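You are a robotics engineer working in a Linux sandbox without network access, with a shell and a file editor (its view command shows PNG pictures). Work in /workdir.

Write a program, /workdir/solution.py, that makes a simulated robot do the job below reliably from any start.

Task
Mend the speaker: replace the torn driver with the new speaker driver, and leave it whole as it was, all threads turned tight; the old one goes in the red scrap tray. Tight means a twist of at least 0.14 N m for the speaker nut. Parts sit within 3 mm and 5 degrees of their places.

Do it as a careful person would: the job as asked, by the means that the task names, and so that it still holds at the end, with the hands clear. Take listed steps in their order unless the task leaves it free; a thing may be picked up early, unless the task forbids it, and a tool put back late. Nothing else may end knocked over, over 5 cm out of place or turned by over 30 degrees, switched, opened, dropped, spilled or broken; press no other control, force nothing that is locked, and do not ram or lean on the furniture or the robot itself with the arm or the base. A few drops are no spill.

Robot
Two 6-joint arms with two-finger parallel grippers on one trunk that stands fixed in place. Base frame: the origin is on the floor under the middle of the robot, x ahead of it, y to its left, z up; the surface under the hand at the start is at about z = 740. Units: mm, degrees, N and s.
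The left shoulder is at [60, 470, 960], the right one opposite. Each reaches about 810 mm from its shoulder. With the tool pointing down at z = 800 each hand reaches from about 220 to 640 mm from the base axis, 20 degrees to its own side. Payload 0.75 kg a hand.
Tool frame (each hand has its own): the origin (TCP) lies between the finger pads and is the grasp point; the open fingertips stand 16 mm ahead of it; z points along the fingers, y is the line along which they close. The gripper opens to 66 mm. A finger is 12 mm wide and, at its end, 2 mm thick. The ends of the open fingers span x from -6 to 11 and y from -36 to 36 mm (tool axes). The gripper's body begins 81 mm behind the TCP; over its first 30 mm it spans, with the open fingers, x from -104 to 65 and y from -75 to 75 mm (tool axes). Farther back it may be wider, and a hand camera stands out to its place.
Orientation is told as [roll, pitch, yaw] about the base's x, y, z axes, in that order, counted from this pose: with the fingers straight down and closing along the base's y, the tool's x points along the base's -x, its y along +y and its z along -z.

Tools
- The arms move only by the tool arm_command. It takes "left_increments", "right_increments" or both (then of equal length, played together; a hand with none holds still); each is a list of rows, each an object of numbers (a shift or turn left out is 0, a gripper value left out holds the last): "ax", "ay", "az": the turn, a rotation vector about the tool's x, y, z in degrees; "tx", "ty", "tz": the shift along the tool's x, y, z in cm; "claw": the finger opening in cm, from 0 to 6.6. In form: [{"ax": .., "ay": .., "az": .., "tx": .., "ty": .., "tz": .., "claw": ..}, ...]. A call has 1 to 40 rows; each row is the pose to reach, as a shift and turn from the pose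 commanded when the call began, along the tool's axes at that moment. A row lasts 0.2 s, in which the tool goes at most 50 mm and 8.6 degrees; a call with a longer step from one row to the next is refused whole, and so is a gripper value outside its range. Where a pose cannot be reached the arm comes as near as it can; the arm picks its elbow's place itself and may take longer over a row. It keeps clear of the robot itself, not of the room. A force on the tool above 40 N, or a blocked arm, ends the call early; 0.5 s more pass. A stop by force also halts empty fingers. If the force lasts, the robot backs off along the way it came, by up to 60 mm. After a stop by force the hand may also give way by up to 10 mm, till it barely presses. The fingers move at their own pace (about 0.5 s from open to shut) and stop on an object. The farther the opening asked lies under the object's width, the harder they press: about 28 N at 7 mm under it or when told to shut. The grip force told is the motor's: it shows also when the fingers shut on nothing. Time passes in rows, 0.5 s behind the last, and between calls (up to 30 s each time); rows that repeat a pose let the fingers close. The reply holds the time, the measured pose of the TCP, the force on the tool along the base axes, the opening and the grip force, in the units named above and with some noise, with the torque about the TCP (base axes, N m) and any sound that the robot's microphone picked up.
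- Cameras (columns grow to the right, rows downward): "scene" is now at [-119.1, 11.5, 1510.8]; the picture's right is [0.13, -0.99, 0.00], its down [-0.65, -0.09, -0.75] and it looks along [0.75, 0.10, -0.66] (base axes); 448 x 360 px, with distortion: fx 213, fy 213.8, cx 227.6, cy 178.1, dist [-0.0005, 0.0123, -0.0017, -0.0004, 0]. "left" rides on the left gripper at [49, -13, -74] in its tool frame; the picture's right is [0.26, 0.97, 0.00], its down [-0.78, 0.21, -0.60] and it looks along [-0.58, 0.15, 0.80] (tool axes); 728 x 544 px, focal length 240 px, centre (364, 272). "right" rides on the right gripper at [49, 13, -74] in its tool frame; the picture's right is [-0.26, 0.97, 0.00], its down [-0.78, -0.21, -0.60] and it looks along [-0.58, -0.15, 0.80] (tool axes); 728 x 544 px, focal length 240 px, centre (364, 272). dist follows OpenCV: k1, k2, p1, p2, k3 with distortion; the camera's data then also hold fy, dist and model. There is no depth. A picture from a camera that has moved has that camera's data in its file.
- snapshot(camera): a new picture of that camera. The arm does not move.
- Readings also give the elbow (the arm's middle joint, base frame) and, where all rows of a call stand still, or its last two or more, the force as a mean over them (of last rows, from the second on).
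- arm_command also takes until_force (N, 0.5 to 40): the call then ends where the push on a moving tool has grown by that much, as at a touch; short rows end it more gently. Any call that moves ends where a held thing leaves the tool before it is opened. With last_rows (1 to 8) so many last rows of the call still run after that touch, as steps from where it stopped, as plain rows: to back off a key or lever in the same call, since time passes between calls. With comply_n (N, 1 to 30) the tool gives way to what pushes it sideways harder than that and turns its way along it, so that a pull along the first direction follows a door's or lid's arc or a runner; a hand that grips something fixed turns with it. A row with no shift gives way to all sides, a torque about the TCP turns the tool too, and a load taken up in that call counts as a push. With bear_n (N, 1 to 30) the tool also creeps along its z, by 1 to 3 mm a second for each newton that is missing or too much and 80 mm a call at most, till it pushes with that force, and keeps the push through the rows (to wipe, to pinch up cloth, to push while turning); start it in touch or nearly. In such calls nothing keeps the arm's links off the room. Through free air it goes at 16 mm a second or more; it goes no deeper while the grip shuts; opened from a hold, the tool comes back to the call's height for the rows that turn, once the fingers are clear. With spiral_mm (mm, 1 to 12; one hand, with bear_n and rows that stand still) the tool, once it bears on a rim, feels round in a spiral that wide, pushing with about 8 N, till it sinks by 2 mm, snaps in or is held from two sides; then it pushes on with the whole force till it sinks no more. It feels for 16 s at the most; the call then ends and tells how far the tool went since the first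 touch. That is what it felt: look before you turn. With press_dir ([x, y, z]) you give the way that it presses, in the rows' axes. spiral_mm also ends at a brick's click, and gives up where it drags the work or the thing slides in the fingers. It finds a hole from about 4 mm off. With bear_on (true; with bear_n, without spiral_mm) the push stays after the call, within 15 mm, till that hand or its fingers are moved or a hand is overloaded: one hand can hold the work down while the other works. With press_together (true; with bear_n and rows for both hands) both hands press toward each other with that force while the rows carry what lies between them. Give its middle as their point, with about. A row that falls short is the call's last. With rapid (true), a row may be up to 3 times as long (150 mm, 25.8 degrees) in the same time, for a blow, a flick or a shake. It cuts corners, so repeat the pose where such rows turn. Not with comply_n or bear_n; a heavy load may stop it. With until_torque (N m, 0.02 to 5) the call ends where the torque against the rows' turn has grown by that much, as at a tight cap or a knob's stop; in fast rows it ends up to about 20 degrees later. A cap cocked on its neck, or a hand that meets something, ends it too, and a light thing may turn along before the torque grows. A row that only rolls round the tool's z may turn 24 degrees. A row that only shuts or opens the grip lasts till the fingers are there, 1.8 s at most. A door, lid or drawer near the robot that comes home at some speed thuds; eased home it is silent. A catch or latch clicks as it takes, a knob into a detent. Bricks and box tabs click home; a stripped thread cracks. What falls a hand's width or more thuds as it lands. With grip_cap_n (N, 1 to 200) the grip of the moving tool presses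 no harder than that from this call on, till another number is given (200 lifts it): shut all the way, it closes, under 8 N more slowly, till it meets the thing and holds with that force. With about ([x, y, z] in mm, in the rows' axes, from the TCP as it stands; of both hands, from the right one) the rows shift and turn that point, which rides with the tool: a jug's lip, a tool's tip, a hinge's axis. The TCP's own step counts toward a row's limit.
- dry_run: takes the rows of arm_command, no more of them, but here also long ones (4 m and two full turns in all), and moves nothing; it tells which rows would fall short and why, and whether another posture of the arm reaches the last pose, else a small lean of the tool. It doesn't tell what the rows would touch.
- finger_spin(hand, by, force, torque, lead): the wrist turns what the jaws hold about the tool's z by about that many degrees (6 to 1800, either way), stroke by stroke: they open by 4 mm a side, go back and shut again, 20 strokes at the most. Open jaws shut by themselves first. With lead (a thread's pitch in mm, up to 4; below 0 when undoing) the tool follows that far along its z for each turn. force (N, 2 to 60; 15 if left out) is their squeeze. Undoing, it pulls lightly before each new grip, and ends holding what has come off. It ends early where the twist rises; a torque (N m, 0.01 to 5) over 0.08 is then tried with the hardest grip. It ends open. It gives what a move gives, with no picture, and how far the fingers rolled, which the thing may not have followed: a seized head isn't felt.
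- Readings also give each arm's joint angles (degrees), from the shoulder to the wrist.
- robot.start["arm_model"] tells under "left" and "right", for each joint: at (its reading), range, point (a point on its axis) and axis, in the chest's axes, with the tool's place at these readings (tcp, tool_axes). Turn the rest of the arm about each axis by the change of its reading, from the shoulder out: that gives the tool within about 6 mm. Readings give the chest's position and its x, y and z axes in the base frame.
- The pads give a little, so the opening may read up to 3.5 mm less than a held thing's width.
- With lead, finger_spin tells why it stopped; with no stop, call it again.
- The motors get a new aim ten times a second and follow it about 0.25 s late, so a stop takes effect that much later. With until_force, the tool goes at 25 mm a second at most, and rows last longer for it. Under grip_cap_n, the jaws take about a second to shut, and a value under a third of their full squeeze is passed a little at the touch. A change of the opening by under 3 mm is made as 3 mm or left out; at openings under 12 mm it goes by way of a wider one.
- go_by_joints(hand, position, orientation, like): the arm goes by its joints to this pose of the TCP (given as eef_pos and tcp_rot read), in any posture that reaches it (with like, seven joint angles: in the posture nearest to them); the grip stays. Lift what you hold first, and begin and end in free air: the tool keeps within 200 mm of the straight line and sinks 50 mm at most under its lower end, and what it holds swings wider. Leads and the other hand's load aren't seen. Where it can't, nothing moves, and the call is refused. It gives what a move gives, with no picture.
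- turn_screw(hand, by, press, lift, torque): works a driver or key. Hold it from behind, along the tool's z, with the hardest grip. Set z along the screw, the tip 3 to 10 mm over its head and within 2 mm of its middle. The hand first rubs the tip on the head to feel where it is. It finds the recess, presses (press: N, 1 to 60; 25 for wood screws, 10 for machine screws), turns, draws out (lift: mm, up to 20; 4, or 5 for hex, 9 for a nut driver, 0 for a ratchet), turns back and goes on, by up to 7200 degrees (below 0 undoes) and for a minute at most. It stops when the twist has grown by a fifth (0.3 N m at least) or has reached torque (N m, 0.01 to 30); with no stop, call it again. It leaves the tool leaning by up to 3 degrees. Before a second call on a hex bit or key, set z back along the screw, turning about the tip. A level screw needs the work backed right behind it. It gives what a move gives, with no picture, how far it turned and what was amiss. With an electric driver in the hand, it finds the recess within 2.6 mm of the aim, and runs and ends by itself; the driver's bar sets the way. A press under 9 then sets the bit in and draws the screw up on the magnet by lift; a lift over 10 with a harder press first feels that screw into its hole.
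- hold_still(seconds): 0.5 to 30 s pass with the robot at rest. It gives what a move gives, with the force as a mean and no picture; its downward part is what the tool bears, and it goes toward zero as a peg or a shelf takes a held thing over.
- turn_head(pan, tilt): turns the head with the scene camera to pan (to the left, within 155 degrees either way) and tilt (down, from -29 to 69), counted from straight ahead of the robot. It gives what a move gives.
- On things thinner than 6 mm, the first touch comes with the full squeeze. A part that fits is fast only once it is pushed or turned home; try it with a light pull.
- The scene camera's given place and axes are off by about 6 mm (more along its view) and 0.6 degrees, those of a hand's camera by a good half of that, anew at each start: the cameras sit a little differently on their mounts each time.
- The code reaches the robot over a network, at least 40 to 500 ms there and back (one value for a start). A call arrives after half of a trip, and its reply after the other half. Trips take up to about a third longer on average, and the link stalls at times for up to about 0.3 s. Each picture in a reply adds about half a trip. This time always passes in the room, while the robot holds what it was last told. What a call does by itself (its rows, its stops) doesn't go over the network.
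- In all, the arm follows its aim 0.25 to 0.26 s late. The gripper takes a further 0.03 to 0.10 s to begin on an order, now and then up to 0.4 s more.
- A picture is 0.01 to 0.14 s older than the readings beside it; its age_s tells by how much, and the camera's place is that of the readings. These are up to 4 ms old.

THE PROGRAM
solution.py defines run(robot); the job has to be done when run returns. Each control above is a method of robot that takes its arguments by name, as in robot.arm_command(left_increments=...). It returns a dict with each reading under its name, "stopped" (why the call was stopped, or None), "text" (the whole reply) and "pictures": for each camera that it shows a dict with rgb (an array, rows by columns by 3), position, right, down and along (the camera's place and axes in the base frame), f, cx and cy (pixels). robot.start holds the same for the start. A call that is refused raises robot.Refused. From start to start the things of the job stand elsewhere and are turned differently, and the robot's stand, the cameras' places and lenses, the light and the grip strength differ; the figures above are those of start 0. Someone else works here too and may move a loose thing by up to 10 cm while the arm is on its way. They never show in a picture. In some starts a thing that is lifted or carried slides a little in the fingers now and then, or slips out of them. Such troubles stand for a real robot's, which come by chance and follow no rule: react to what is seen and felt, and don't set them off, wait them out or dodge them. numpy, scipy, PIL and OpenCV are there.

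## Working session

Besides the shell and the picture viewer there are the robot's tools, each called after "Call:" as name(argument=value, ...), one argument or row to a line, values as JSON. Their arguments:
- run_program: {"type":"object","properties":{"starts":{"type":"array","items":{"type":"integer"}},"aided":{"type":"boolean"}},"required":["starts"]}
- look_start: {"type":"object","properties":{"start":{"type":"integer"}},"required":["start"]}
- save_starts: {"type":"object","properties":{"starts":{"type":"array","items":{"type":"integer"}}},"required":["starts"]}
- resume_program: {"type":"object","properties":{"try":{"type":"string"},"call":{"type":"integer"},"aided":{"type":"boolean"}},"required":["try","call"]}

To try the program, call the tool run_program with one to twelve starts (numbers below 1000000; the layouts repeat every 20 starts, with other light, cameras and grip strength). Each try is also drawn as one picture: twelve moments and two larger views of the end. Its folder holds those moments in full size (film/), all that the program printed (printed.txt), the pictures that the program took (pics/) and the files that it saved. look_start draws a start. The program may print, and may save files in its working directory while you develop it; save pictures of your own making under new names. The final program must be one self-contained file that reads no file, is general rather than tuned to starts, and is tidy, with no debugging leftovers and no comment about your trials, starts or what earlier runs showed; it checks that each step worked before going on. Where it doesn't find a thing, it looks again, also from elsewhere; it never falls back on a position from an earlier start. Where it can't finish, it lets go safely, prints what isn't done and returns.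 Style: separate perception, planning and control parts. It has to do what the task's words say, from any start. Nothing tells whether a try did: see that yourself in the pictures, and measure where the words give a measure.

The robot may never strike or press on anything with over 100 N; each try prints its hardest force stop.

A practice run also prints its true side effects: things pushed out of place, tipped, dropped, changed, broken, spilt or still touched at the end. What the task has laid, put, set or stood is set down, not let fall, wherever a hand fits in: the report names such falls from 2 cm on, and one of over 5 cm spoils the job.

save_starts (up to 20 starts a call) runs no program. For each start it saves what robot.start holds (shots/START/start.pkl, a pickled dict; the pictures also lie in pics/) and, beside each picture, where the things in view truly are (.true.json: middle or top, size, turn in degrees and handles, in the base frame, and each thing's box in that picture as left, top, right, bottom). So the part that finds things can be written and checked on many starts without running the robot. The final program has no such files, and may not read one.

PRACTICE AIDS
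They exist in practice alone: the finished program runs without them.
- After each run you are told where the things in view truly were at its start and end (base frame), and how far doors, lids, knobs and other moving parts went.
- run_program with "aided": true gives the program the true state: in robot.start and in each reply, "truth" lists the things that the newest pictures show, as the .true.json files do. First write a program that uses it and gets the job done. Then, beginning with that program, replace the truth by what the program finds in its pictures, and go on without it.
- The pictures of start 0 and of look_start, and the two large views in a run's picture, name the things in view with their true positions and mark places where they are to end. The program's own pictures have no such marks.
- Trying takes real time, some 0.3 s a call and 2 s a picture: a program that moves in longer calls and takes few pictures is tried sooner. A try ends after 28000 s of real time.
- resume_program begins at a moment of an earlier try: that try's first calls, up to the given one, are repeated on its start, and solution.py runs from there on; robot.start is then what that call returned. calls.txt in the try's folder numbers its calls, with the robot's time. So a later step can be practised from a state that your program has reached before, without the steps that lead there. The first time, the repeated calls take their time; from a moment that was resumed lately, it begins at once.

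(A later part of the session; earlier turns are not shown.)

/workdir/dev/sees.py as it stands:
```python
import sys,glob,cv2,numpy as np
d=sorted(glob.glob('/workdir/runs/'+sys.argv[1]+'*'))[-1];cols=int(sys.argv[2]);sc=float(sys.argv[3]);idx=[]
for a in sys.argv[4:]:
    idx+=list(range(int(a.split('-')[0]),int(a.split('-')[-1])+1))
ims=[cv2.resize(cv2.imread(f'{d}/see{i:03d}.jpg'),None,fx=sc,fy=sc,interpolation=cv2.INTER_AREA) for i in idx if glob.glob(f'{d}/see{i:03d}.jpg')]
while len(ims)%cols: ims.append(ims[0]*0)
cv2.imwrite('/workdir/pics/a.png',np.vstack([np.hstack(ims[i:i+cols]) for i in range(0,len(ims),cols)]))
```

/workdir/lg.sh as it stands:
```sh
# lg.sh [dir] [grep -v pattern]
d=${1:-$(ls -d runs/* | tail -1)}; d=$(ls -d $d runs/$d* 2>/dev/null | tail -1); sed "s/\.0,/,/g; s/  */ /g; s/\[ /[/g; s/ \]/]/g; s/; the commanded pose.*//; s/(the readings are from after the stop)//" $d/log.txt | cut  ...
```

```bash
cd /workdir && sh lg.sh 026 | sed -n '/SEE 42 /,/SEE 47 /p' | sed 's/<body[^>]*>//; s/<driver 35[67].0 13[0-9][^>]*>//' | cut -c1-230; sh lg.sh 026 | sed -n '/SEE 33 /,/SEE 35 /p' | cut -c1-230;  python3 dev/sees.py 026 3 0.7 44 71 75 100 109 112
```

```text
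SEE 42 l new driver n=59 share=0.80 held [-0.8 0. 0.2 0. -1.4 0.]
 l #286 t=616.6 n=34 p=[359.3 83.4 869.8] q6=142 lag=[0.5 0.5 0.3 0.6 -0.4 0.2] F=[0.2 -1.1 1.1] T=[0.03 -0.01 -0.07] w=38.4   <driver 361.0 80.0 850.0 y104.0 t1>
SEE 43 l new driver n=59 share=0.86 held [1. -0.1 -0.5 -0. 1.4 0.]
SEE 44 l speaker n=84 share=0.82 step [0.1 -2.2 1.9 -0.6 -0. -0.1] surprise 2
 at [355.7 106.3 750.] 92.6 off [1. 0.7 -0.8 -3.5 1.5 2.2] err [-1.3 -0.7] 0.6
 l #288 t=622.5 n=22 p=[356.8 83.1 837.] q6=143 lag=[-0. -0.3 -0.3 0.4 0.1 -0.2] F=[2.9 -2.7 -0.2] T=[0.01 0.05 0.01] w=38.4   <driver 359.0 79.0 819.0 y104.0 t0>
 settle [-0. -1.9 3.1 -0.5 0.1 -0.]
 l #289 t=626.7 n=18 p=[356.6 82.1 838.9] q6=143 lag=[0. -0.2 -0.1 0. -0.1 0.] F=[0.2 0.7 -0.9] T=[0.02 -0.07 0.02] w=38.4   <driver 358.0 78.0 821.0 y104.0 t0>
 settle [0.2 -0.9 1.2 -0.2 -0.1 -0.]
 l #290 t=630.9 n=18 p=[357.1 80.9 841.] q6=143 lag=[0. -0. 0.1 -0.1 -0.1 -0.1] F=[-0.1 0.2 -1.4] T=[0. -0.08 0.04] w=38.4   <driver 359.0 76.0 823.0 y104.0 t1>
 settle [-0.3 0.3 -0.9 0.1 -0. -0.1]
 l #291 t=637.3 n=29 p=[358.1 79.2 831.9] q6=143 lag=[-0. 0.3 0.4 0.1 -0.2 -0.1] F=[-1.7 1.1 -0.2] T=[-0.03 0.02 0.02] w=38.4   <driver 360.0 75.0 814.0 y104.0 t1>
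STAGE 16.0 [1.3 -2. 13.9 -0.4 -0.4 0.] true [-5.1 -1.9 16.] yaw 104.0 tilt 1 body [357, 107, 789.0] -88.0 0
 l #292 t=644.1 n=31 p=[361.2 75.1 831.2] q6=143 lag=[-0.1 1.3 0.9 0.1 -0.4 -0.] F=[-0.4 0.8 13.8] T=[0.12 0.23 -0.07] w=38.4   <driver 363.0 70.0 814.0 y104.0 t1>
STAGE 6 [4.4 -6.2 13.1 -1.5 -1.3 -0.1] true [-10.2 -4.7 16.] yaw 104.0 tilt 1 body [357, 107, 789.0] -88.0 0
 l #293 t=650.8 n=30 p=[357.7 80.5 869.1] q6=143 lag=[0. -0.2 0.1 0.1 0.2 0.] F=[0.6 -0.4 -0.8] T=[0.05 0.01 0.] w=38.4   <driver 360.0 76.0 851.0 y104.0 t0>
 l #294 t=651.6 n=1 p=[356.5 81.3 869.2] q6=143 lag=[-0. -1. 0.3 0.2 -0. 0.3] F=[0.4 0. -2.7] T=[-0.03 -0.08 -0.04] w=38.4   <driver 358.0 78.0 851.0 y104.0 t1>
SEE 45 l new driver n=59 share=0.85 held [-0.3 0.1 -0.4 -0.2 -0.7 -0.]
SEE 46 l speaker n=85 share=0.87 step [-0.3 -0.2 0.3 -0.3 -0.1 0.1] surprise 1
 at [355.1 106.7 750.] 92.6 off [1. 0.7 -0.8 -3.5 1.6 2.2] err [-1.9 -0.3] 0.6
 l #296 t=657.5 n=22 p=[356.2 82.5 839.1] q6=143 lag=[0. -0.1 -0.1 0.1 -0.1 0.] F=[-2.8 3.9 -0.9] T=[-0.02 -0.03 0.] w=38.4   <driver 358.0 78.0 821.0 y104.0 t0>
 settle [0. -0.6 0.5 -0.1 -0. 0.]
 l #297 t=661.7 n=18 p=[357.5 80.5 840.6] q6=142 lag=[0. -0. 0.1 -0. 0.3 0.2] F=[1.9 -1.7 0.] T=[0.02 0.04 -0.07] w=38.4   <driver 360.0 76.0 823.0 y104.0 t1>
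 settle [-1.3 1.3 -1. 0.4 0.3 0.1]
 l #298 t=665.9 n=18 p=[357.3 81. 840.4] q6=143 lag=[0. -0.1 0.1 0.1 0.1 -0.4] F=[0.4 -1.6 -2.1] T=[-0.01 -0.04 -0.01] w=38.4   <driver 360.0 76.0 823.0 y104.0 t1>
 settle [-1. 0.8 -0.7 0.2 0.2 -0.4]
 l #299 t=670.1 n=18 p=[355.3 82.3 837.9] q6=143 lag=[-0.1 -0.2 -0.2 0.1 0.1 -0.] F=[0.3 0.5 -1.6] T=[-0.06 -0.02 -0.01] w=38.4   <driver 357.0 78.0 820.0 y104.0 t0>
 settle [0.9 -0.4 1.7 -0.2 -0. 0.1]
 l #300 t=676.1 n=27 p=[356.1 79.9 831.3] q6=143 lag=[-0.1 0.3 0.2 -0.1 -0.3 -0.] F=[2.1 -3.6 3.9] T=[0.05 0.15 -0.05] w=38.4   <driver 358.0 75.0 814.0 y104.0 t1>
STAGE 16.0 [-0.1 -1.9 13.7 -0.4 -0.1 0.] true [-5. 0.1 16.] yaw 104.0 tilt 1 body [357, 107, 789.0] -88.0 0
 l #301 t=682.9 n=31 p=[358.7 76.4 831.] q6=142 lag=[-0.1 1.5 0.5 -0.2 -0.4 0.1] F=[-0.7 2.2 13.9] T=[0.12 0.25 -0.03] w=38.4   <driver 361.0 71.0 814.0 y104.0 t2>
STAGE 6 [2.5 -5.4 13.3 -1.5 -0.9 -0.1] true [-9.1 -2.7 16.] yaw 104.0 tilt 2 body [357, 107, 789.0] -88.0 0
 l #302 t=689.6 n=30 p=[355.2 81.9 870.8] q6=143 lag=[-0.1 0.1 -0.2 -0. -0.1 0.] F=[-3.7 3.1 -1.1] T=[-0.02 -0.08 0.] w=38.4   <driver 357.0 78.0 853.0 y104.0 t1>
 l #303 t=690.4 n=1 p=[355.8 81.8 868.4] q6=143 lag=[-0.3 0.5 -0.2 -0.2 -0.2 0.1] F=[-3.8 5.4 -0.4] T=[-0.06 -0.02 0.] w=38.4   <driver 358.0 77.0 851.0 y104.0 t1>
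SEE 47 l new driver n=59 share=0.88 held [-0.2 0.1 -0.2 -0.2 -0.4 -0.]
SEE 33 r speaker n=192 share=0.92 step [-0.8 7.6 4.2 0.8 0.2 0.4] surprise 8
 at [355.3 106.4 750.] 92.6 off [0.6 -0.5 0.8 -0.8 -0.7 2.4] err [-1.7 -0.6] 0.6
 r #247 t=519.1 n=3 p=[357.8 76.9 834.9] q6=-38 lag=[0.3 0.6 -0. 0.6 -0.1 0.1] F=[-6.2 -8.3 0.8] T=[0.06 -0.07 0.04] w=65.7 <body 357.0 107.0 789.0 y-88.0 t0> <driver 358.0 80.0 798.0 y-88.0 t0>
SEE 34 r speaker n=163 share=0.85 step [-0.4 -0.8 0.8 -0.3 0.4 -0.1] surprise 3
 at [355.4 106.3 750.] 92.6 off [0.6 -0.4 0.8 -0.8 -0.8 2.4] err [-1.6 -0.7] 0.6
 r #249 t=523.9 n=18 p=[360.8 79.5 836.2] q6=-38 lag=[0.2 -1. 2.1 0.3 -0.9 -0.3] F=[-1. -2.1 -0.5] T=[-0.07 0.08 0.02] w=65.7 <body 357.0 107.0 789.0 y-88.0 t0> <driver 358.0 80.0 798.0 y-88.0 t0>
 settle [-4.1 -1.3 -0.2 0. 0.2 0.3]
 r #250 t=528.1 n=18 p=[357.4 78. 834.7] q6=-38 lag=[-0. 0.1 -0.5 0.2 0.6 -0.2] F=[4. 7.2 -1.1] T=[-0.09 0.01 -0.03] w=65.7 <body 357.0 107.0 789.0 y-88.0 t0> <driver 358.0 80.0 798.0 y-88.0 t0>
 settle [-0.7 0.2 1.3 -0.1 0.2 0.3]
 r #251 t=529.3 n=3 p=[354.7 76.9 818.] q6=-39 lag=[0. 0.7 0.3 -0.1 -0.9 0.1] F=[-6.8 -8.6 0.3] T=[0.03 -0.04 -0.06] w=55.7 <body 357.0 107.0 789.0 y-88.0 t0> <driver 358.0 80.0 798.0 y-88.0 t0>
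 r #252 t=535.0 n=2 p=[357.7 77.3 819.8] q6=-39 lag=[0.3 0.8 0.4 -0.3 -0.5 0.1] F=[0.7 0.4 3.9] T=[-0.08 0.25 0.07] w=44.6 <body 355.0 107.0 790.0 y-88.0 t2> <driver 356.0 80.0 799.0 y-88.0 t2>
 r #253 t=536.0 n=2 p=[357.8 76.7 819.] q6=-39 lag=[0. -0. -0.1 0. 0. 0.1] F=[4. 7.9 0.6] T=[-0.06 0.02 0.02] w=55.7 <body 357.0 107.0 789.0 y-88.0 t0> <driver 358.0 80.0 798.0 y-89.0 t0>
 r #254 t=537.2 n=3 p=[355.7 74.7 838.5] q6=-39 lag=[0.1 -0.6 -1. -0.5 0.2 0.8] F=[0.5 2.5 -2.7] T=[0.04 -0.08 0.] w=55.7 <body 357.0 107.0 789.0 y-88.0 t0> <driver 358.0 80.0 798.0 y-89.0 t0>
TROUBLE the fingers did not get the torn driver
 r #255 t=540.9 n=15 p=[322.7 -187.4 915.1] q6=-3 lag=[0.2 -0.3 0.6 -1. -0. 1.2] F=[4.1 3.8 -1.7] T=[0.07 -0.05 0.09] w=65.7 <body 357.0 107.0 789.0 y-88.0 t0> <driver 358.0 80.0 798.0 y-89.0 t0>
SEE 35 r scrap tray n=81 share=1.00 step [-0.7 -2.6 -2.4 -0.3 0.3 -0.1] surprise 3
```

View /workdir/pics/a.png

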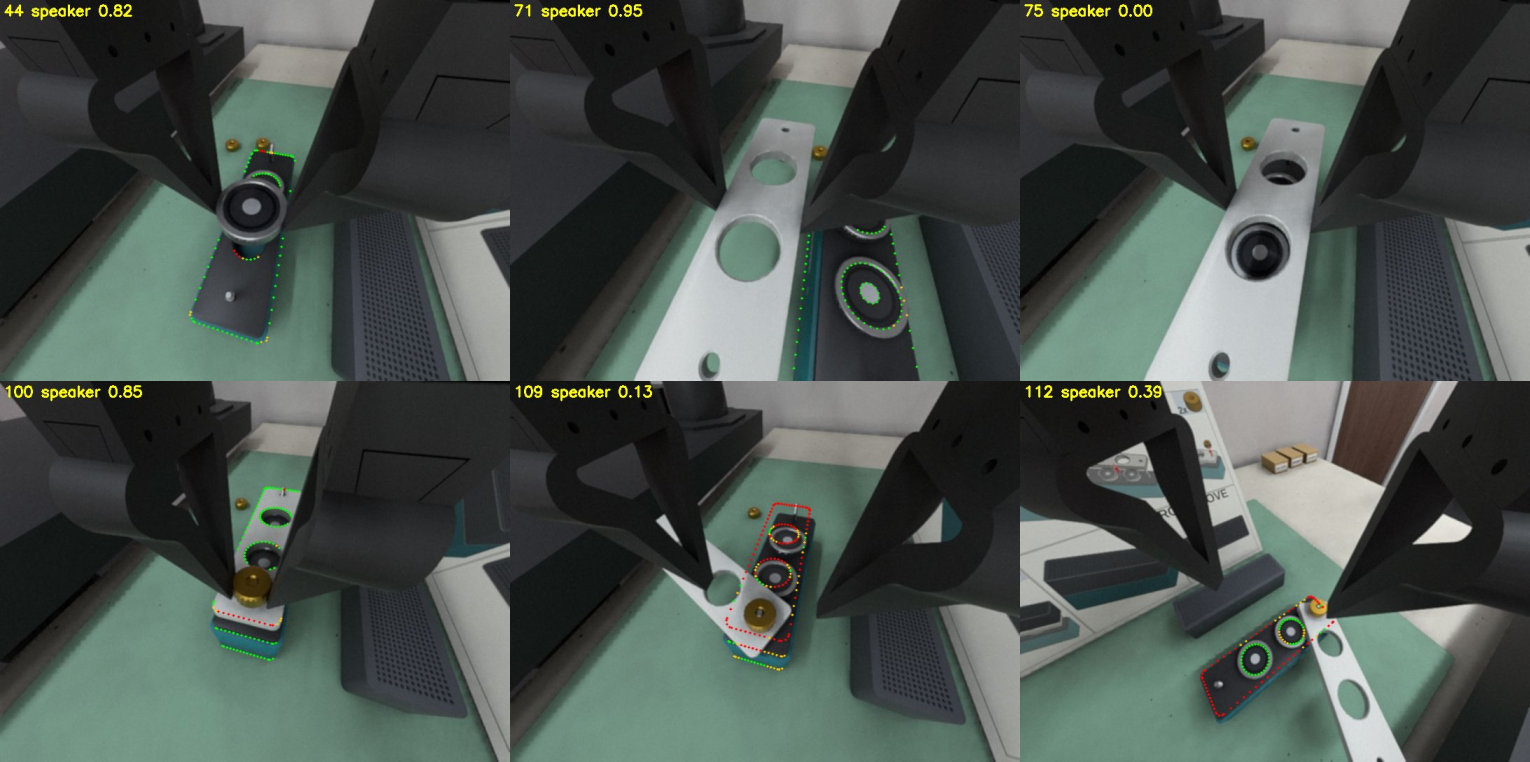

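```bash
cd /workdir; ls; wc -l src/*; cat b.sh lg.sh; cat src/05_debug.py
```

```text
__pycache__
b.sh
dev
lg.sh
pics
runs
shots
solution.py
src
start0
   79 src/05_debug.py
  196 src/10_geometry.py
  114 src/20_camera.py
  110 src/22_parts.py
   54 src/23_kit.py
  206 src/24_fit.py
   96 src/26_survey.py
  117 src/28_sight.py
  181 src/30_plan.py
  203 src/40_control.py
  167 src/44_mechanic.py
  359 src/48_repair.py
 1882 total
# b.sh [run dir] [step] [stop]
cd /workdir
cat src/10_geometry.py src/05_debug.py src/[2-5]*.py > solution.py
if [ -n "$1" ] && [ "$1" != "-" ]; then f=$(ls -d runs/$1*| head -1)/ck$(printf %02d $2).pkl; sed -i "s#^RESUME=None#RESUME='/workdir/$f'#" solution.py; echo $f; grep "==== STEP $2 " $(dirname $f)/log.txt; fi
if [ -n "$3" ]; then sed -i "s#^STOP=99#STOP=$3#" solution.py; fi
python3 -m py_compile solution.py
# lg.sh [dir] [grep -v pattern]
d=${1:-$(ls -d runs/* | tail -1)}; d=$(ls -d $d runs/$d* 2>/dev/null | tail -1); sed "s/\.0,/,/g; s/  */ /g; s/\[ /[/g; s/ \]/]/g; s/; the commanded pose.*//; s/(the readings are from after the stop)//" $d/log.txt | cut -c1-260; tail $d/printed.txt
import pickle, time, os
_LOG = open('log.txt', 'w')
_T0 = time.time()
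def note(*a):
    print(*a, file=_LOG); _LOG.flush()
def extra(rep):
    return ' | '.join(l.split('; the commanded')[0] for l in rep['text'].split('\n') if not l.startswith(('left_', 'right_', 'chest', 'head pan', 'time:', 'stops so far')) and 'joints allow' not in l)
def things(rep):
    return [(t['name'].replace('speaker ',''), t['centre'], t['yaw'], t['tilt']) for t in rep.get('truth') or [] if 'centre' in t and not any(w in t['name'] for w in ('leaflet', 'board', 'tray'))]
np.set_printoptions(precision=2,suppress=True,linewidth=220)
_N=[0]
def show(view,hand,thing,outline,match,screens,text):
    _N[0]+=1;n=_N[0]
    note(f"SEE {n} {hand.side[0]} {thing.name} n={match.count} share={match.share:.2f} {text}")
    im=view.raw[0]['rgb'][:,:,::-1].copy()
    P,nn,s,f=edge_shifts(view,outline,match.pose,2.5,screens)
    if len(P):
        for q,a,b in zip(view.project(P),f,s): cv2.circle(im,(int(q[0]*8),int(q[1]*8)),9,(0,0,255) if not a else (0,255,0) if abs(b)<1 else (0,200,255),-1,cv2.LINE_AA,3)
    im=cv2.rotate(im,cv2.ROTATE_180);cv2.putText(im,f"{n} {thing.name} {match.share:.2f}",(5,22),0,0.7,(0,255,255),2)
    cv2.imwrite(f'see{n:03d}.jpg',im,[cv2.IMWRITE_JPEG_QUALITY,80])
def verify(view,hand,thing):
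    name={'speaker':'speaker body','grille':'speaker grille','clamp plate':'driver clamp','nut':'speaker nut','new driver':'speaker driver'}.get(thing.name,thing.name)
    T=[t for t in view.raw[2] or [] if t['name']==name and 'centre' in t]
    e=''
    if T:
        t=min(T,key=lambda t:np.linalg.norm(t['centre'][:2]-thing.pose.p[:2]));e=f"err {(thing.pose.p[:2]-t['centre'][:2]).round(1)} {0 if thing.round else wrap(thing.pose.yaw-t['yaw'],180):.1f}"
    note(f"    at {thing.pose.p.round(1)} {thing.pose.yaw:.1f} off {hand.offset.round(1)} {e}")
RESUME=None
STOP=99
_C=[0]
def calls(): return _C[0]
class Counted:
    def __init__(s,r):
        s.r=r;s.start=pickle.load(open(os.path.dirname(RESUME)+'/start.pkl','rb')) if RESUME else r.start;s.Refused=r.Refused
        pickle.dump(s.start,open('start.pkl','wb'))
    def __getattr__(s,k):
        f=getattr(s.r,k)
        def g(**a):
            rep=f(**a);_C[0]+=1;s.last=rep;return rep
        return g
class _P(pickle.Pickler):
    def persistent_id(s,o):
        if isinstance(o,Counted): return 'robot'
        if isinstance(o,type) and globals().get(o.__name__) is o and o.__module__==Pose.__module__: return o.__name__
        if isinstance(o,Outline):
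            for k in ('CLOSED','PLATED','BARE','GRILLE','PLATE','NUT','DRIVER','TORN','TRAY'):
                if globals()[k] is o: return k
def restore(robot,repair):
    if not RESUME: return 0,repair
    class U(pickle.Unpickler):
        def persistent_load(s,k): return robot if k=='robot' else globals()[k]
    i,c,n,r=U(open(RESUME,'rb')).load();_C[0]=c;_N[0]=n
    for k,v in vars(repair).items(): vars(r).setdefault(k,v)
    for a,b in zip(r.kit.things,repair.kit.things):
        for k,v in vars(b).items():
            if k in('tip_z','weight') or k not in vars(a): setattr(a,k,v)
    for a,b in zip(r.hands,repair.hands):
        for k,v in vars(b).items(): vars(a).setdefault(k,v)
    r.left.partner,r.right.partner=r.right,r.left
    return i,r
def checkpoint(i,first,name,repair):
    if i<first or i>STOP: return False
    WATCH[1:]={2:['speaker grille'],3:['speaker nut'],4:['speaker nut'],5:['driver clamp'],7:['torn driver'],8:['speaker driver'],9:['driver clamp'],10:['speaker nut'],11:['speaker nut'],12:['speaker grille']}.get(i,[])
    note(f"==== STEP {i} {name} call {calls()} real {time.time()-_T0:.0f} cpu {time.process_time():.0f}")
    with open(f'ck{i:02d}.pkl','wb') as f: _P(f).dump((i,calls(),_N[0],repair))
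    return True
TNAME={'speaker':'speaker body','grille':'speaker grille','clamp plate':'driver clamp','nut':'speaker nut','new driver':'speaker driver'}
def truth_now(rep,part):
    T=rep.robot.last.get('truth') or []
    B=[t for t in T if t['name']=='speaker body'];P=[t for t in T if t['name']==TNAME.get(part.name,part.name)]
    if not B or not P: return ''
    b=Pose.level([*B[0]['centre'][:2],BOARD],rep.kit.speaker.pose.yaw+wrap(B[0]['yaw']-rep.kit.speaker.pose.yaw,180))
    P=[(b.local(np.array(t['centre'])-UP*part.height/2)-part.seat.p,t) for t in P]
    d,t=min(P,key=lambda x:np.linalg.norm(x[0]))
    return f"true {d.round(1)} yaw {t['yaw']} tilt {t['tilt']} body {B[0]['centre']} {B[0]['yaw']} {B[0]['tilt']}"

WATCH=['speaker body']
def brief(rep):
    return ' '.join(f"<{t['name'].split()[-1]} {' '.join(str(round(v,1)) for v in t['centre'])} y{t['yaw']} t{t['tilt']}>" for t in rep.get('truth') or [] if t['name'] in WATCH and 'centre' in t)
```

```bash
cd /workdir; cat src/40_control.py
```

```text
# =============================================================================
# Control: one arm
# =============================================================================

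JOINT_PLAY = np.array([0.30, 0.74, 0.22, 0.18, 0.18, 0.35])      # degrees that friction holds a joint back
JOINT_STIFFNESS = np.radians([60, 200, 180, 70, 55, 20])         # N m a degree
QUIVER_PHASES = np.radians([0, 90, 90, 180, 270, 45])


def eased(count):
    """Shares of a way that start and end gently."""
    shares = np.arange(1, count + 1) / count
    return 0.5 * shares + 0.5 * shares ** 2 * (3 - 2 * shares)


class Hand:
    """Moves one arm. Poses given to it are true ones: it allows for the joints' misreading,
    for their friction and for their giving way under a load."""

    def __init__(self, robot, side):
        self.robot, self.side = robot, side
        self.chain = Chain(robot.start, side)
        self.q = np.array(robot.start[side + "_joint angles"], float)[Chain.JOINTS]
        self.offset = np.zeros(6)   # true joint angles less the read ones
        self.lag = np.zeros(6)      # commanded joint angles less the read ones
        self.lift = 0.0             # upward force that the hand is to exert
        self.held = None            # the thing in the fingers
        self.hold = None            # and its pose in the tool's frame
        self.partner = None         # the other hand
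        self.absorb(robot.start)
        self.from_camera = told_pose(robot.start["pictures"][side]).inverse() @ self.pose

    def take_angles(self, tool, rough):
        """The tool's pose is told more finely than the joint angles, so these are worked out from it."""
        exact = self.chain.solve(tool, rough)
        q = rough if exact is None or np.abs(exact - rough).max() > 1.5 else exact
        self.lag, self.q = self.lag - (q - self.q), q

    def absorb_picture(self, picture):
        self.take_angles(told_pose(picture) @ self.from_camera, self.q)

    def absorb(self, reply):
        """Takes over the readings of a reply."""
        side = self.side
        axes = Rotation.from_euler("xyz", reply[side + "_tcp_rot"], degrees=True).as_matrix()
        self.take_angles(Pose(reply[side + "_eef_pos"], axes @ TOOL_DOWN),
                         np.array(reply[side + "_joint angles"], float)[Chain.JOINTS])
        self.opening = float(reply[side + "_grip_width"])
        self.force = np.array(reply[side + "_force"], float)
        self.torque = np.array(reply[side + "_ft_torque"], float)
        self.stopped, self.text = reply["stopped"], reply["text"]
        if "commanded pose" in self.text:
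            self.lag = np.zeros(6)

    @property
    def pose(self):
        return self.chain.pose(self.q + self.offset)

    @property
    def hang(self):
        """How far the hand, with what it holds, reaches down from the TCP."""
        return max(FINGERTIP, -(self.pose.R @ self.hold.p)[2]) if self.held else FINGERTIP

    def sag(self, q):
        """The lag with which the joints exert the wanted upward force."""
        return np.degrees(self.chain.forward(q)[1][2]) * self.lift / 1000 / JOINT_STIFFNESS

    def rows(self, commands, opening=None):
        """Rows for arm_command that lead through these commanded joint angles."""
        start = self.chain.pose(self.q + self.lag).inverse()
        rows = []
        for q in commands:
            step = start @ self.chain.pose(q)
            row = dict(zip(("tx", "ty", "tz", "ax", "ay", "az"),
                           map(float, np.r_[step.p / 10, turn_vector(step.R)])))
            if opening is not None:
                row["claw"] = float(np.clip(opening, 0, OPEN)) / 10
            rows.append(row)
        return rows

    def spaced(self, commands):
        """Splits steps that are too long for one row."""
        result, last = [], self.q + self.lag
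        for q in commands:
            step = self.chain.pose(last).step_to(self.chain.pose(q))
            count = int(max(np.linalg.norm(step[:3]) / 44, np.linalg.norm(step[3:]) / 7.8,
                            np.abs(q - last).max() / 12)) + 1
            if np.abs(q - last)[:5].max() < 1e-6:
                count = int(abs(q[5] - last[5]) / 23) + 1
            result += [last + (q - last) * k / count for k in range(1, count + 1)]
            last = q
        return result

    def send(self, commands, opening=None, **options):
        """Plays commanded joint angles; False if the robot stopped before their end."""
        commands = self.spaced(commands)
        for first in range(0, len(commands), 40):
            part = commands[first:first + 40]
            reply = self.robot.arm_command(**{self.side + "_increments": self.rows(part, opening)}, **options)
            self.lag = part[-1] - self.q
            self.absorb(reply)
            self.partner.absorb(reply)
            note(f"  {self.side[0]} #{calls()} t={reply['time']} n={len(part)} p={self.pose.p.round(1)} q6={self.q[5]:.0f} lag={self.lag.round(1)} F={self.force} T={self.torque} w={self.opening} {options or ''} {extra(reply)} {brief(reply)}")  # DBG
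            if self.held and ("left the tool" in self.text or self.opening < self.held.width - 7):
                raise Slipped(f"the {self.held.name} slipped out of the fingers", self)
            if "out of reach" in self.text and np.abs(self.lag).max() > 4:
                self.halt()
                raise Trouble(f"the {self.side} arm could not go its way")
            if self.stopped:
                break
        return not self.stopped

    def halt(self):
        """Takes the command back to where the joints are."""
        self.send([self.q + self.sag(self.q)])

    def within_reach(self, pose):
        """This pose, drawn towards the shoulder as far as need be."""
        wrist = self.chain.wrist(pose)
        too_far = np.linalg.norm(wrist[:2]) - np.sqrt(max(STRETCH ** 2 - wrist[2] ** 2, 0.0))
        return pose.shifted(-unit(wrist * [1, 1, 0]) * max(too_far, 0.0))

    def path(self, goals, pace):
        """Read joint angles, about pace mm apart, along the straight ways from pose to pose."""
        start, q, path = self.pose, self.q + self.offset, []
        for goal in goals:
            near = np.abs(start.step_to(goal)[3:]).max() < 15 and np.linalg.norm(goal.p - start.p) < 100
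            end = self.chain.solve(goal, q) if near else self.chain.posture(goal)
            if self.chain.slack(end) < 0:
                raise Trouble(f"the {self.side} hand cannot reach {goal.p.round()}")
            count = int(np.ceil(1.3 * max(np.linalg.norm(goal.p - start.p) / pace, np.abs(end - q).max() / 7, 0.5)))
            for share in eased(count):
                seed = q + (end - q) * share
                straight = self.chain.solve(Pose(start.p + (goal.p - start.p) * share, self.chain.pose(seed).R), seed)
                usable = self.chain.slack(straight) > 0 and np.abs(straight - seed).max() < 40
                path.append((straight if usable else seed) - self.offset)
            start, q = goal, end
        return path

    def led(self, path):
        """Commands that make the joints follow a path: each leads by its friction's play."""
        commands, last, lead = [], self.q, np.clip(self.lag - self.sag(self.q), -JOINT_PLAY, JOINT_PLAY)
        for q in path:
            moving = np.abs(q - last) > 0.03
            lead, last = np.where(moving, np.sign(q - last) * JOINT_PLAY, lead), np.where(moving, q, last)
            commands.append(q + self.sag(q) + lead)
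        return commands

    def quivering(self, path, strengths):
        """Commands that shake the joints along a path, so that their friction does not hold them back."""
        return [q + self.sag(q) + strength * JOINT_PLAY * np.sin(np.pi / 3 * k + QUIVER_PHASES)
                for k, (q, strength) in enumerate(zip(path, strengths))]

    def reach(self, *goals, pace=30.0, opening=None):
        """Goes straight from pose to pose; the hand may touch something on the way."""
        if not self.send(self.led(self.path(goals, pace)), opening):
            raise Trouble(f"the {self.side} hand was stopped")

    def move(self, *goals, pace=30.0, opening=None):
        """The same through free air, where the joints cannot lag by much."""
        self.reach(*goals, pace=pace, opening=opening)
        sag = self.sag(self.q)
        self.lag = sag + np.clip(self.lag - sag, -2.2 * JOINT_PLAY, 2.2 * JOINT_PLAY)

    def glide(self, goal, pace=1.6, calming=16):
        """Goes to a pose quivering, and calms down there; the hand yields to what guides it."""
        path = self.path([goal], pace)
        strengths = np.r_[np.full(len(path), 1.7), np.linspace(1.7, 0.65, calming), 0]
        if not self.send(self.quivering(path + [path[-1]] * (calming + 1), strengths)):
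            raise Trouble(f"the {self.side} hand was stopped")

    def settle(self, goal, tolerance=1.0):
        """Comes to rest at a pose in free air, and learns from what is left where the command stands."""
        for kept in (0.1, 0.4, 0.6, 0.6):
            self.glide(goal, 8.0)
            sag = self.sag(self.q)
            self.lag = sag + kept * (self.lag - sag)
            error = self.pose.step_to(goal)
            note(f"    settle {error.round(1)}")  # DBG
            if np.linalg.norm(error[:2]) < tolerance and abs(error[2]) < 2 * tolerance:
                break

    def bear(self, lift, rows=3):
        """Changes the upward force that the hand exerts where it is."""
        before = self.sag(self.q)
        self.lift = lift
        change = self.sag(self.q) - before
        if not self.send([self.q + self.lag + change * (k + 1) / rows for k in range(rows)]):
            self.lift = self.partner.lift = 0.0
            raise Trouble(f"the {self.side} hand was stopped")

    def roll(self, angle, pace=22.9, **options):
        """Turns the last joint alone, to this angle; False if it was stopped."""
        start = self.q + self.lag
        count = int(abs(angle - start[5]) / pace) + 1
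        return self.send(np.linspace(start, np.r_[start[:5], angle], count + 1)[1:], **options)

    def grip(self, opening, rise=0.0):
        """Moves the fingers, and the command upward by rise."""
        step = np.linalg.solve(self.chain.forward(self.q)[1], np.r_[UP * rise, 0, 0, 0])
        self.send([self.q + self.lag + step] * 2, opening)
```

```bash
cd /workdir; cat src/44_mechanic.py
```

```text
# =============================================================================
# Control: finding, taking and setting down
# =============================================================================

PARKING = {"left": tool_pose((340, 470, 1000)), "right": tool_pose((340, -470, 1000))}
HEAD_TURNS = [(8, 41), (-12, 46), (28, 46), (8, 58)]
TOUR = {"left": [(x, y) for x in (300, 440, 560) for y in (420, 150)],
        "right": [(x, y) for x in (300, 440, 560) for y in (-340, -110)]}


class Mechanic:
    """The two hands, guided by the cameras."""

    def __init__(self, robot):
        self.robot, self.kit = robot, Kit()
        self.left, self.right = self.hands = [Hand(robot, side) for side in ("left", "right")]
        self.left.partner, self.right.partner = self.right, self.left
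        self.survey = Survey(self.hands, self.kit.things)
        self.sight = Sight(robot, self.survey, self.kit)
        self.bench = None

    def nearest(self, point):
        return min(self.hands, key=lambda hand: np.linalg.norm(point - hand.chain.shoulder))

    def cross(self, hand, goal, opening=None):
        """Goes to a pose, over the things that stand in the way."""
        start = hand.pose
        floor = BOARD if hand.held is self.kit.speaker else BOARD + DRIVER_HEIGHT
        height = max(floor, skyline(self.kit, start.p, goal.p)) + hand.hang + 14
        corners = [hand.within_reach(pose.raised(height - pose.p[2])) for pose in (start, goal) if pose.p[2] < height - 2]
        direct = np.linalg.norm((goal.p - start.p)[:2]) < 6
        hand.move(*([] if direct else corners), goal, opening=opening)

    def park(self, hand):
        if np.linalg.norm(hand.pose.p - PARKING[hand.side].p) > 40:
            self.cross(hand, PARKING[hand.side])

    def travel(self, hand, goal, opening=None):
        """Goes to a pose, with the other hand out of the way."""
        self.park(hand.partner)
        self.cross(hand, goal, opening)

    def glance(self, hand, thing, rise=160.0, spin=0.0, radius=150.0):
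        """Looks for a thing from high over its place."""
        self.travel(hand, viewpoint(hand, thing.pose.p + UP * thing.height / 2, rise, spin), None if hand.held else OPEN)
        return self.sight.look(hand, thing, radius)

    def locate(self, thing, level=BOARD):
        """Finds a thing afresh: near its last place, else in the scene camera's pictures, else on a tour with the hands."""
        if thing.pose is not None:
            hand, last = self.nearest(thing.pose.p), thing.pose
            for rise, spin in ((160, 0), (200, 90), (200, -90)):
                self.survey.place(thing, last, 30.0)
                if self.glance(hand, thing, rise, spin):
                    return
        for pan, tilt in HEAD_TURNS if thing.width > 30 else ():
            for hand in self.hands:
                self.park(hand)
            self.robot.turn_head(pan=pan, tilt=tilt)
            if self.sight.spot(self.sight.overview(), thing, level) and self.glance(self.nearest(thing.pose.p), thing):
                return
        for hand in self.hands:
            for x, y in TOUR[hand.side]:
                self.survey.place(thing, Pose.level((x, y, level), 90.0), 30.0)
                if self.glance(hand, thing, 200.0, radius=200.0):
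                    return
        thing.pose = None
        raise Trouble(f"the {thing.name} was not found")

    def check(self, hand, thing):
        """Looks at a thing from where the hand is; if it does not show, searches it and breaks off the step."""
        if not self.sight.look(hand, thing):
            self.locate(thing, thing.pose.p[2])
            raise Trouble(f"the {thing.name} was not where it had been")

    def hover(self, hand, thing, grip):
        """Brings the open fingers over a thing, to right above this grip on it."""
        kit = self.kit
        anchor = kit.speaker if thing.seated else thing
        clear = thing.height - grip.p[2] + FINGERTIP + 9
        planned = kit.where(thing) @ grip
        back = 0 if anchor.round else 30 * unit(planned.R[:, 0] * [1, 1, 0])
        self.survey.loosen(anchor, 1.0)
        self.travel(hand, hand.within_reach(planned.raised(clear + 50).shifted(back)), OPEN)
        self.check(hand, anchor)
        for _ in range(3):
            goal = kit.where(thing) @ grip
            if np.abs(planned.step_to(goal)).max() > 35:
                raise Trouble(f"the {anchor.name} has been moved")
            hand.move(goal.raised(clear))
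            self.check(hand, anchor)
            if np.abs(goal.step_to(kit.where(thing) @ grip)).max() < 6:
                return hand.settle((kit.where(thing) @ grip).raised(clear), 1.2)
        raise Trouble(f"the {anchor.name} does not keep its place")

    def close_on(self, hand, thing, grip):
        """Lowers the hovering hand and shuts the fingers on a thing."""
        place = self.kit.where(thing)
        hand.reach(place @ grip, pace=10.0, opening=opening_for(thing))
        before = hand.pose
        hand.grip(0)
        if not -5 < hand.opening - thing.width < 3:
            self.let_go(hand, thing)
            raise Trouble(f"the fingers did not get the {thing.name}")
        hand.held, hand.hold = thing, gripped_pose(thing, before.inverse() @ place)

    def let_go(self, hand, thing):
        """Opens the fingers and draws them up, clear of a thing."""
        hand.held, hand.lift = None, 0.0
        hand.send([hand.q] * 2, opening_for(thing))
        hand.reach(hand.pose.raised(thing.height - thing.tip_z + 14), pace=10.0)

    def take_up(self, hand, rise):
        """Lifts the gripped thing off its place, and looks how it lies in the fingers."""
        thing, start = hand.held, hand.pose
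        if thing.seated:
            self.kit.set_seated(thing, False)
            self.survey.loosen(self.kit.speaker, 1.5)
        thing.pose = None
        hand.lift = thing.weight
        hand.glide(start.raised(rise), 4.0)
        if hand.pose.p[2] < start.p[2] + rise / 2:
            raise Trouble(f"the {thing.name} did not come up")
        self.sight.inspect(hand, self.sight.view(hand))

    def pick(self, carry):
        hand, thing = carry.hand, carry.thing
        self.hover(hand, thing, carry.grip)
        self.close_on(hand, thing, carry.grip)
        hand.hold = hand.hold @ Pose.level((0, 0, 0), -carry.spin)
        self.take_up(hand, 26.0 if thing.seated else 14.0)

    def put(self, hand, target):
        """Sets the held thing down at a target and looks at it there."""
        thing = hand.held
        self.travel(hand, (target @ hand.hold.inverse()).raised(14))
        self.sight.inspect(hand, self.sight.view(hand))
        hand.reach((target @ hand.hold.inverse()).raised(-4), pace=4.0)
        hand.bear(-1.5)
        self.survey.place(thing, Pose.level([*(hand.pose @ hand.hold).p[:2], target.p[2]], target.yaw), 2.0, hand)
        self.let_go(hand, thing)

    def shift(self, hand, thing, target):
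        """Takes a thing to a target with this hand."""
        if hand.held is not thing:
            self.pick(plan_carry(self.kit, hand, thing, target))
        self.put(hand, target)

    def hand_on(self, thing, taker, near):
        """Puts a thing on a free place near a point, where the taker can pick it up."""
        plan = plan_handing(self.bench, self.hands, thing, taker, near)
        if plan is None:
            raise Trouble(f"there is no place within reach for the {thing.name}")
        self.shift(plan[0], thing, plan[1])

    def fetch(self, hand, thing, target, into_speaker=False):
        """Gets a thing into a hand, gripped so that it can go to a target; first moves it within reach if need be."""
        if hand.held is thing:
            return
        if hand.partner.held is thing or plan_carry(self.kit, hand, thing, target, into_speaker) is None:
            self.hand_on(thing, hand, RELAY_PLACE)
        carry = plan_carry(self.kit, hand, thing, target, into_speaker)
        if carry is None:
            raise Trouble(f"the {thing.name} is out of reach")
        self.pick(carry)
```

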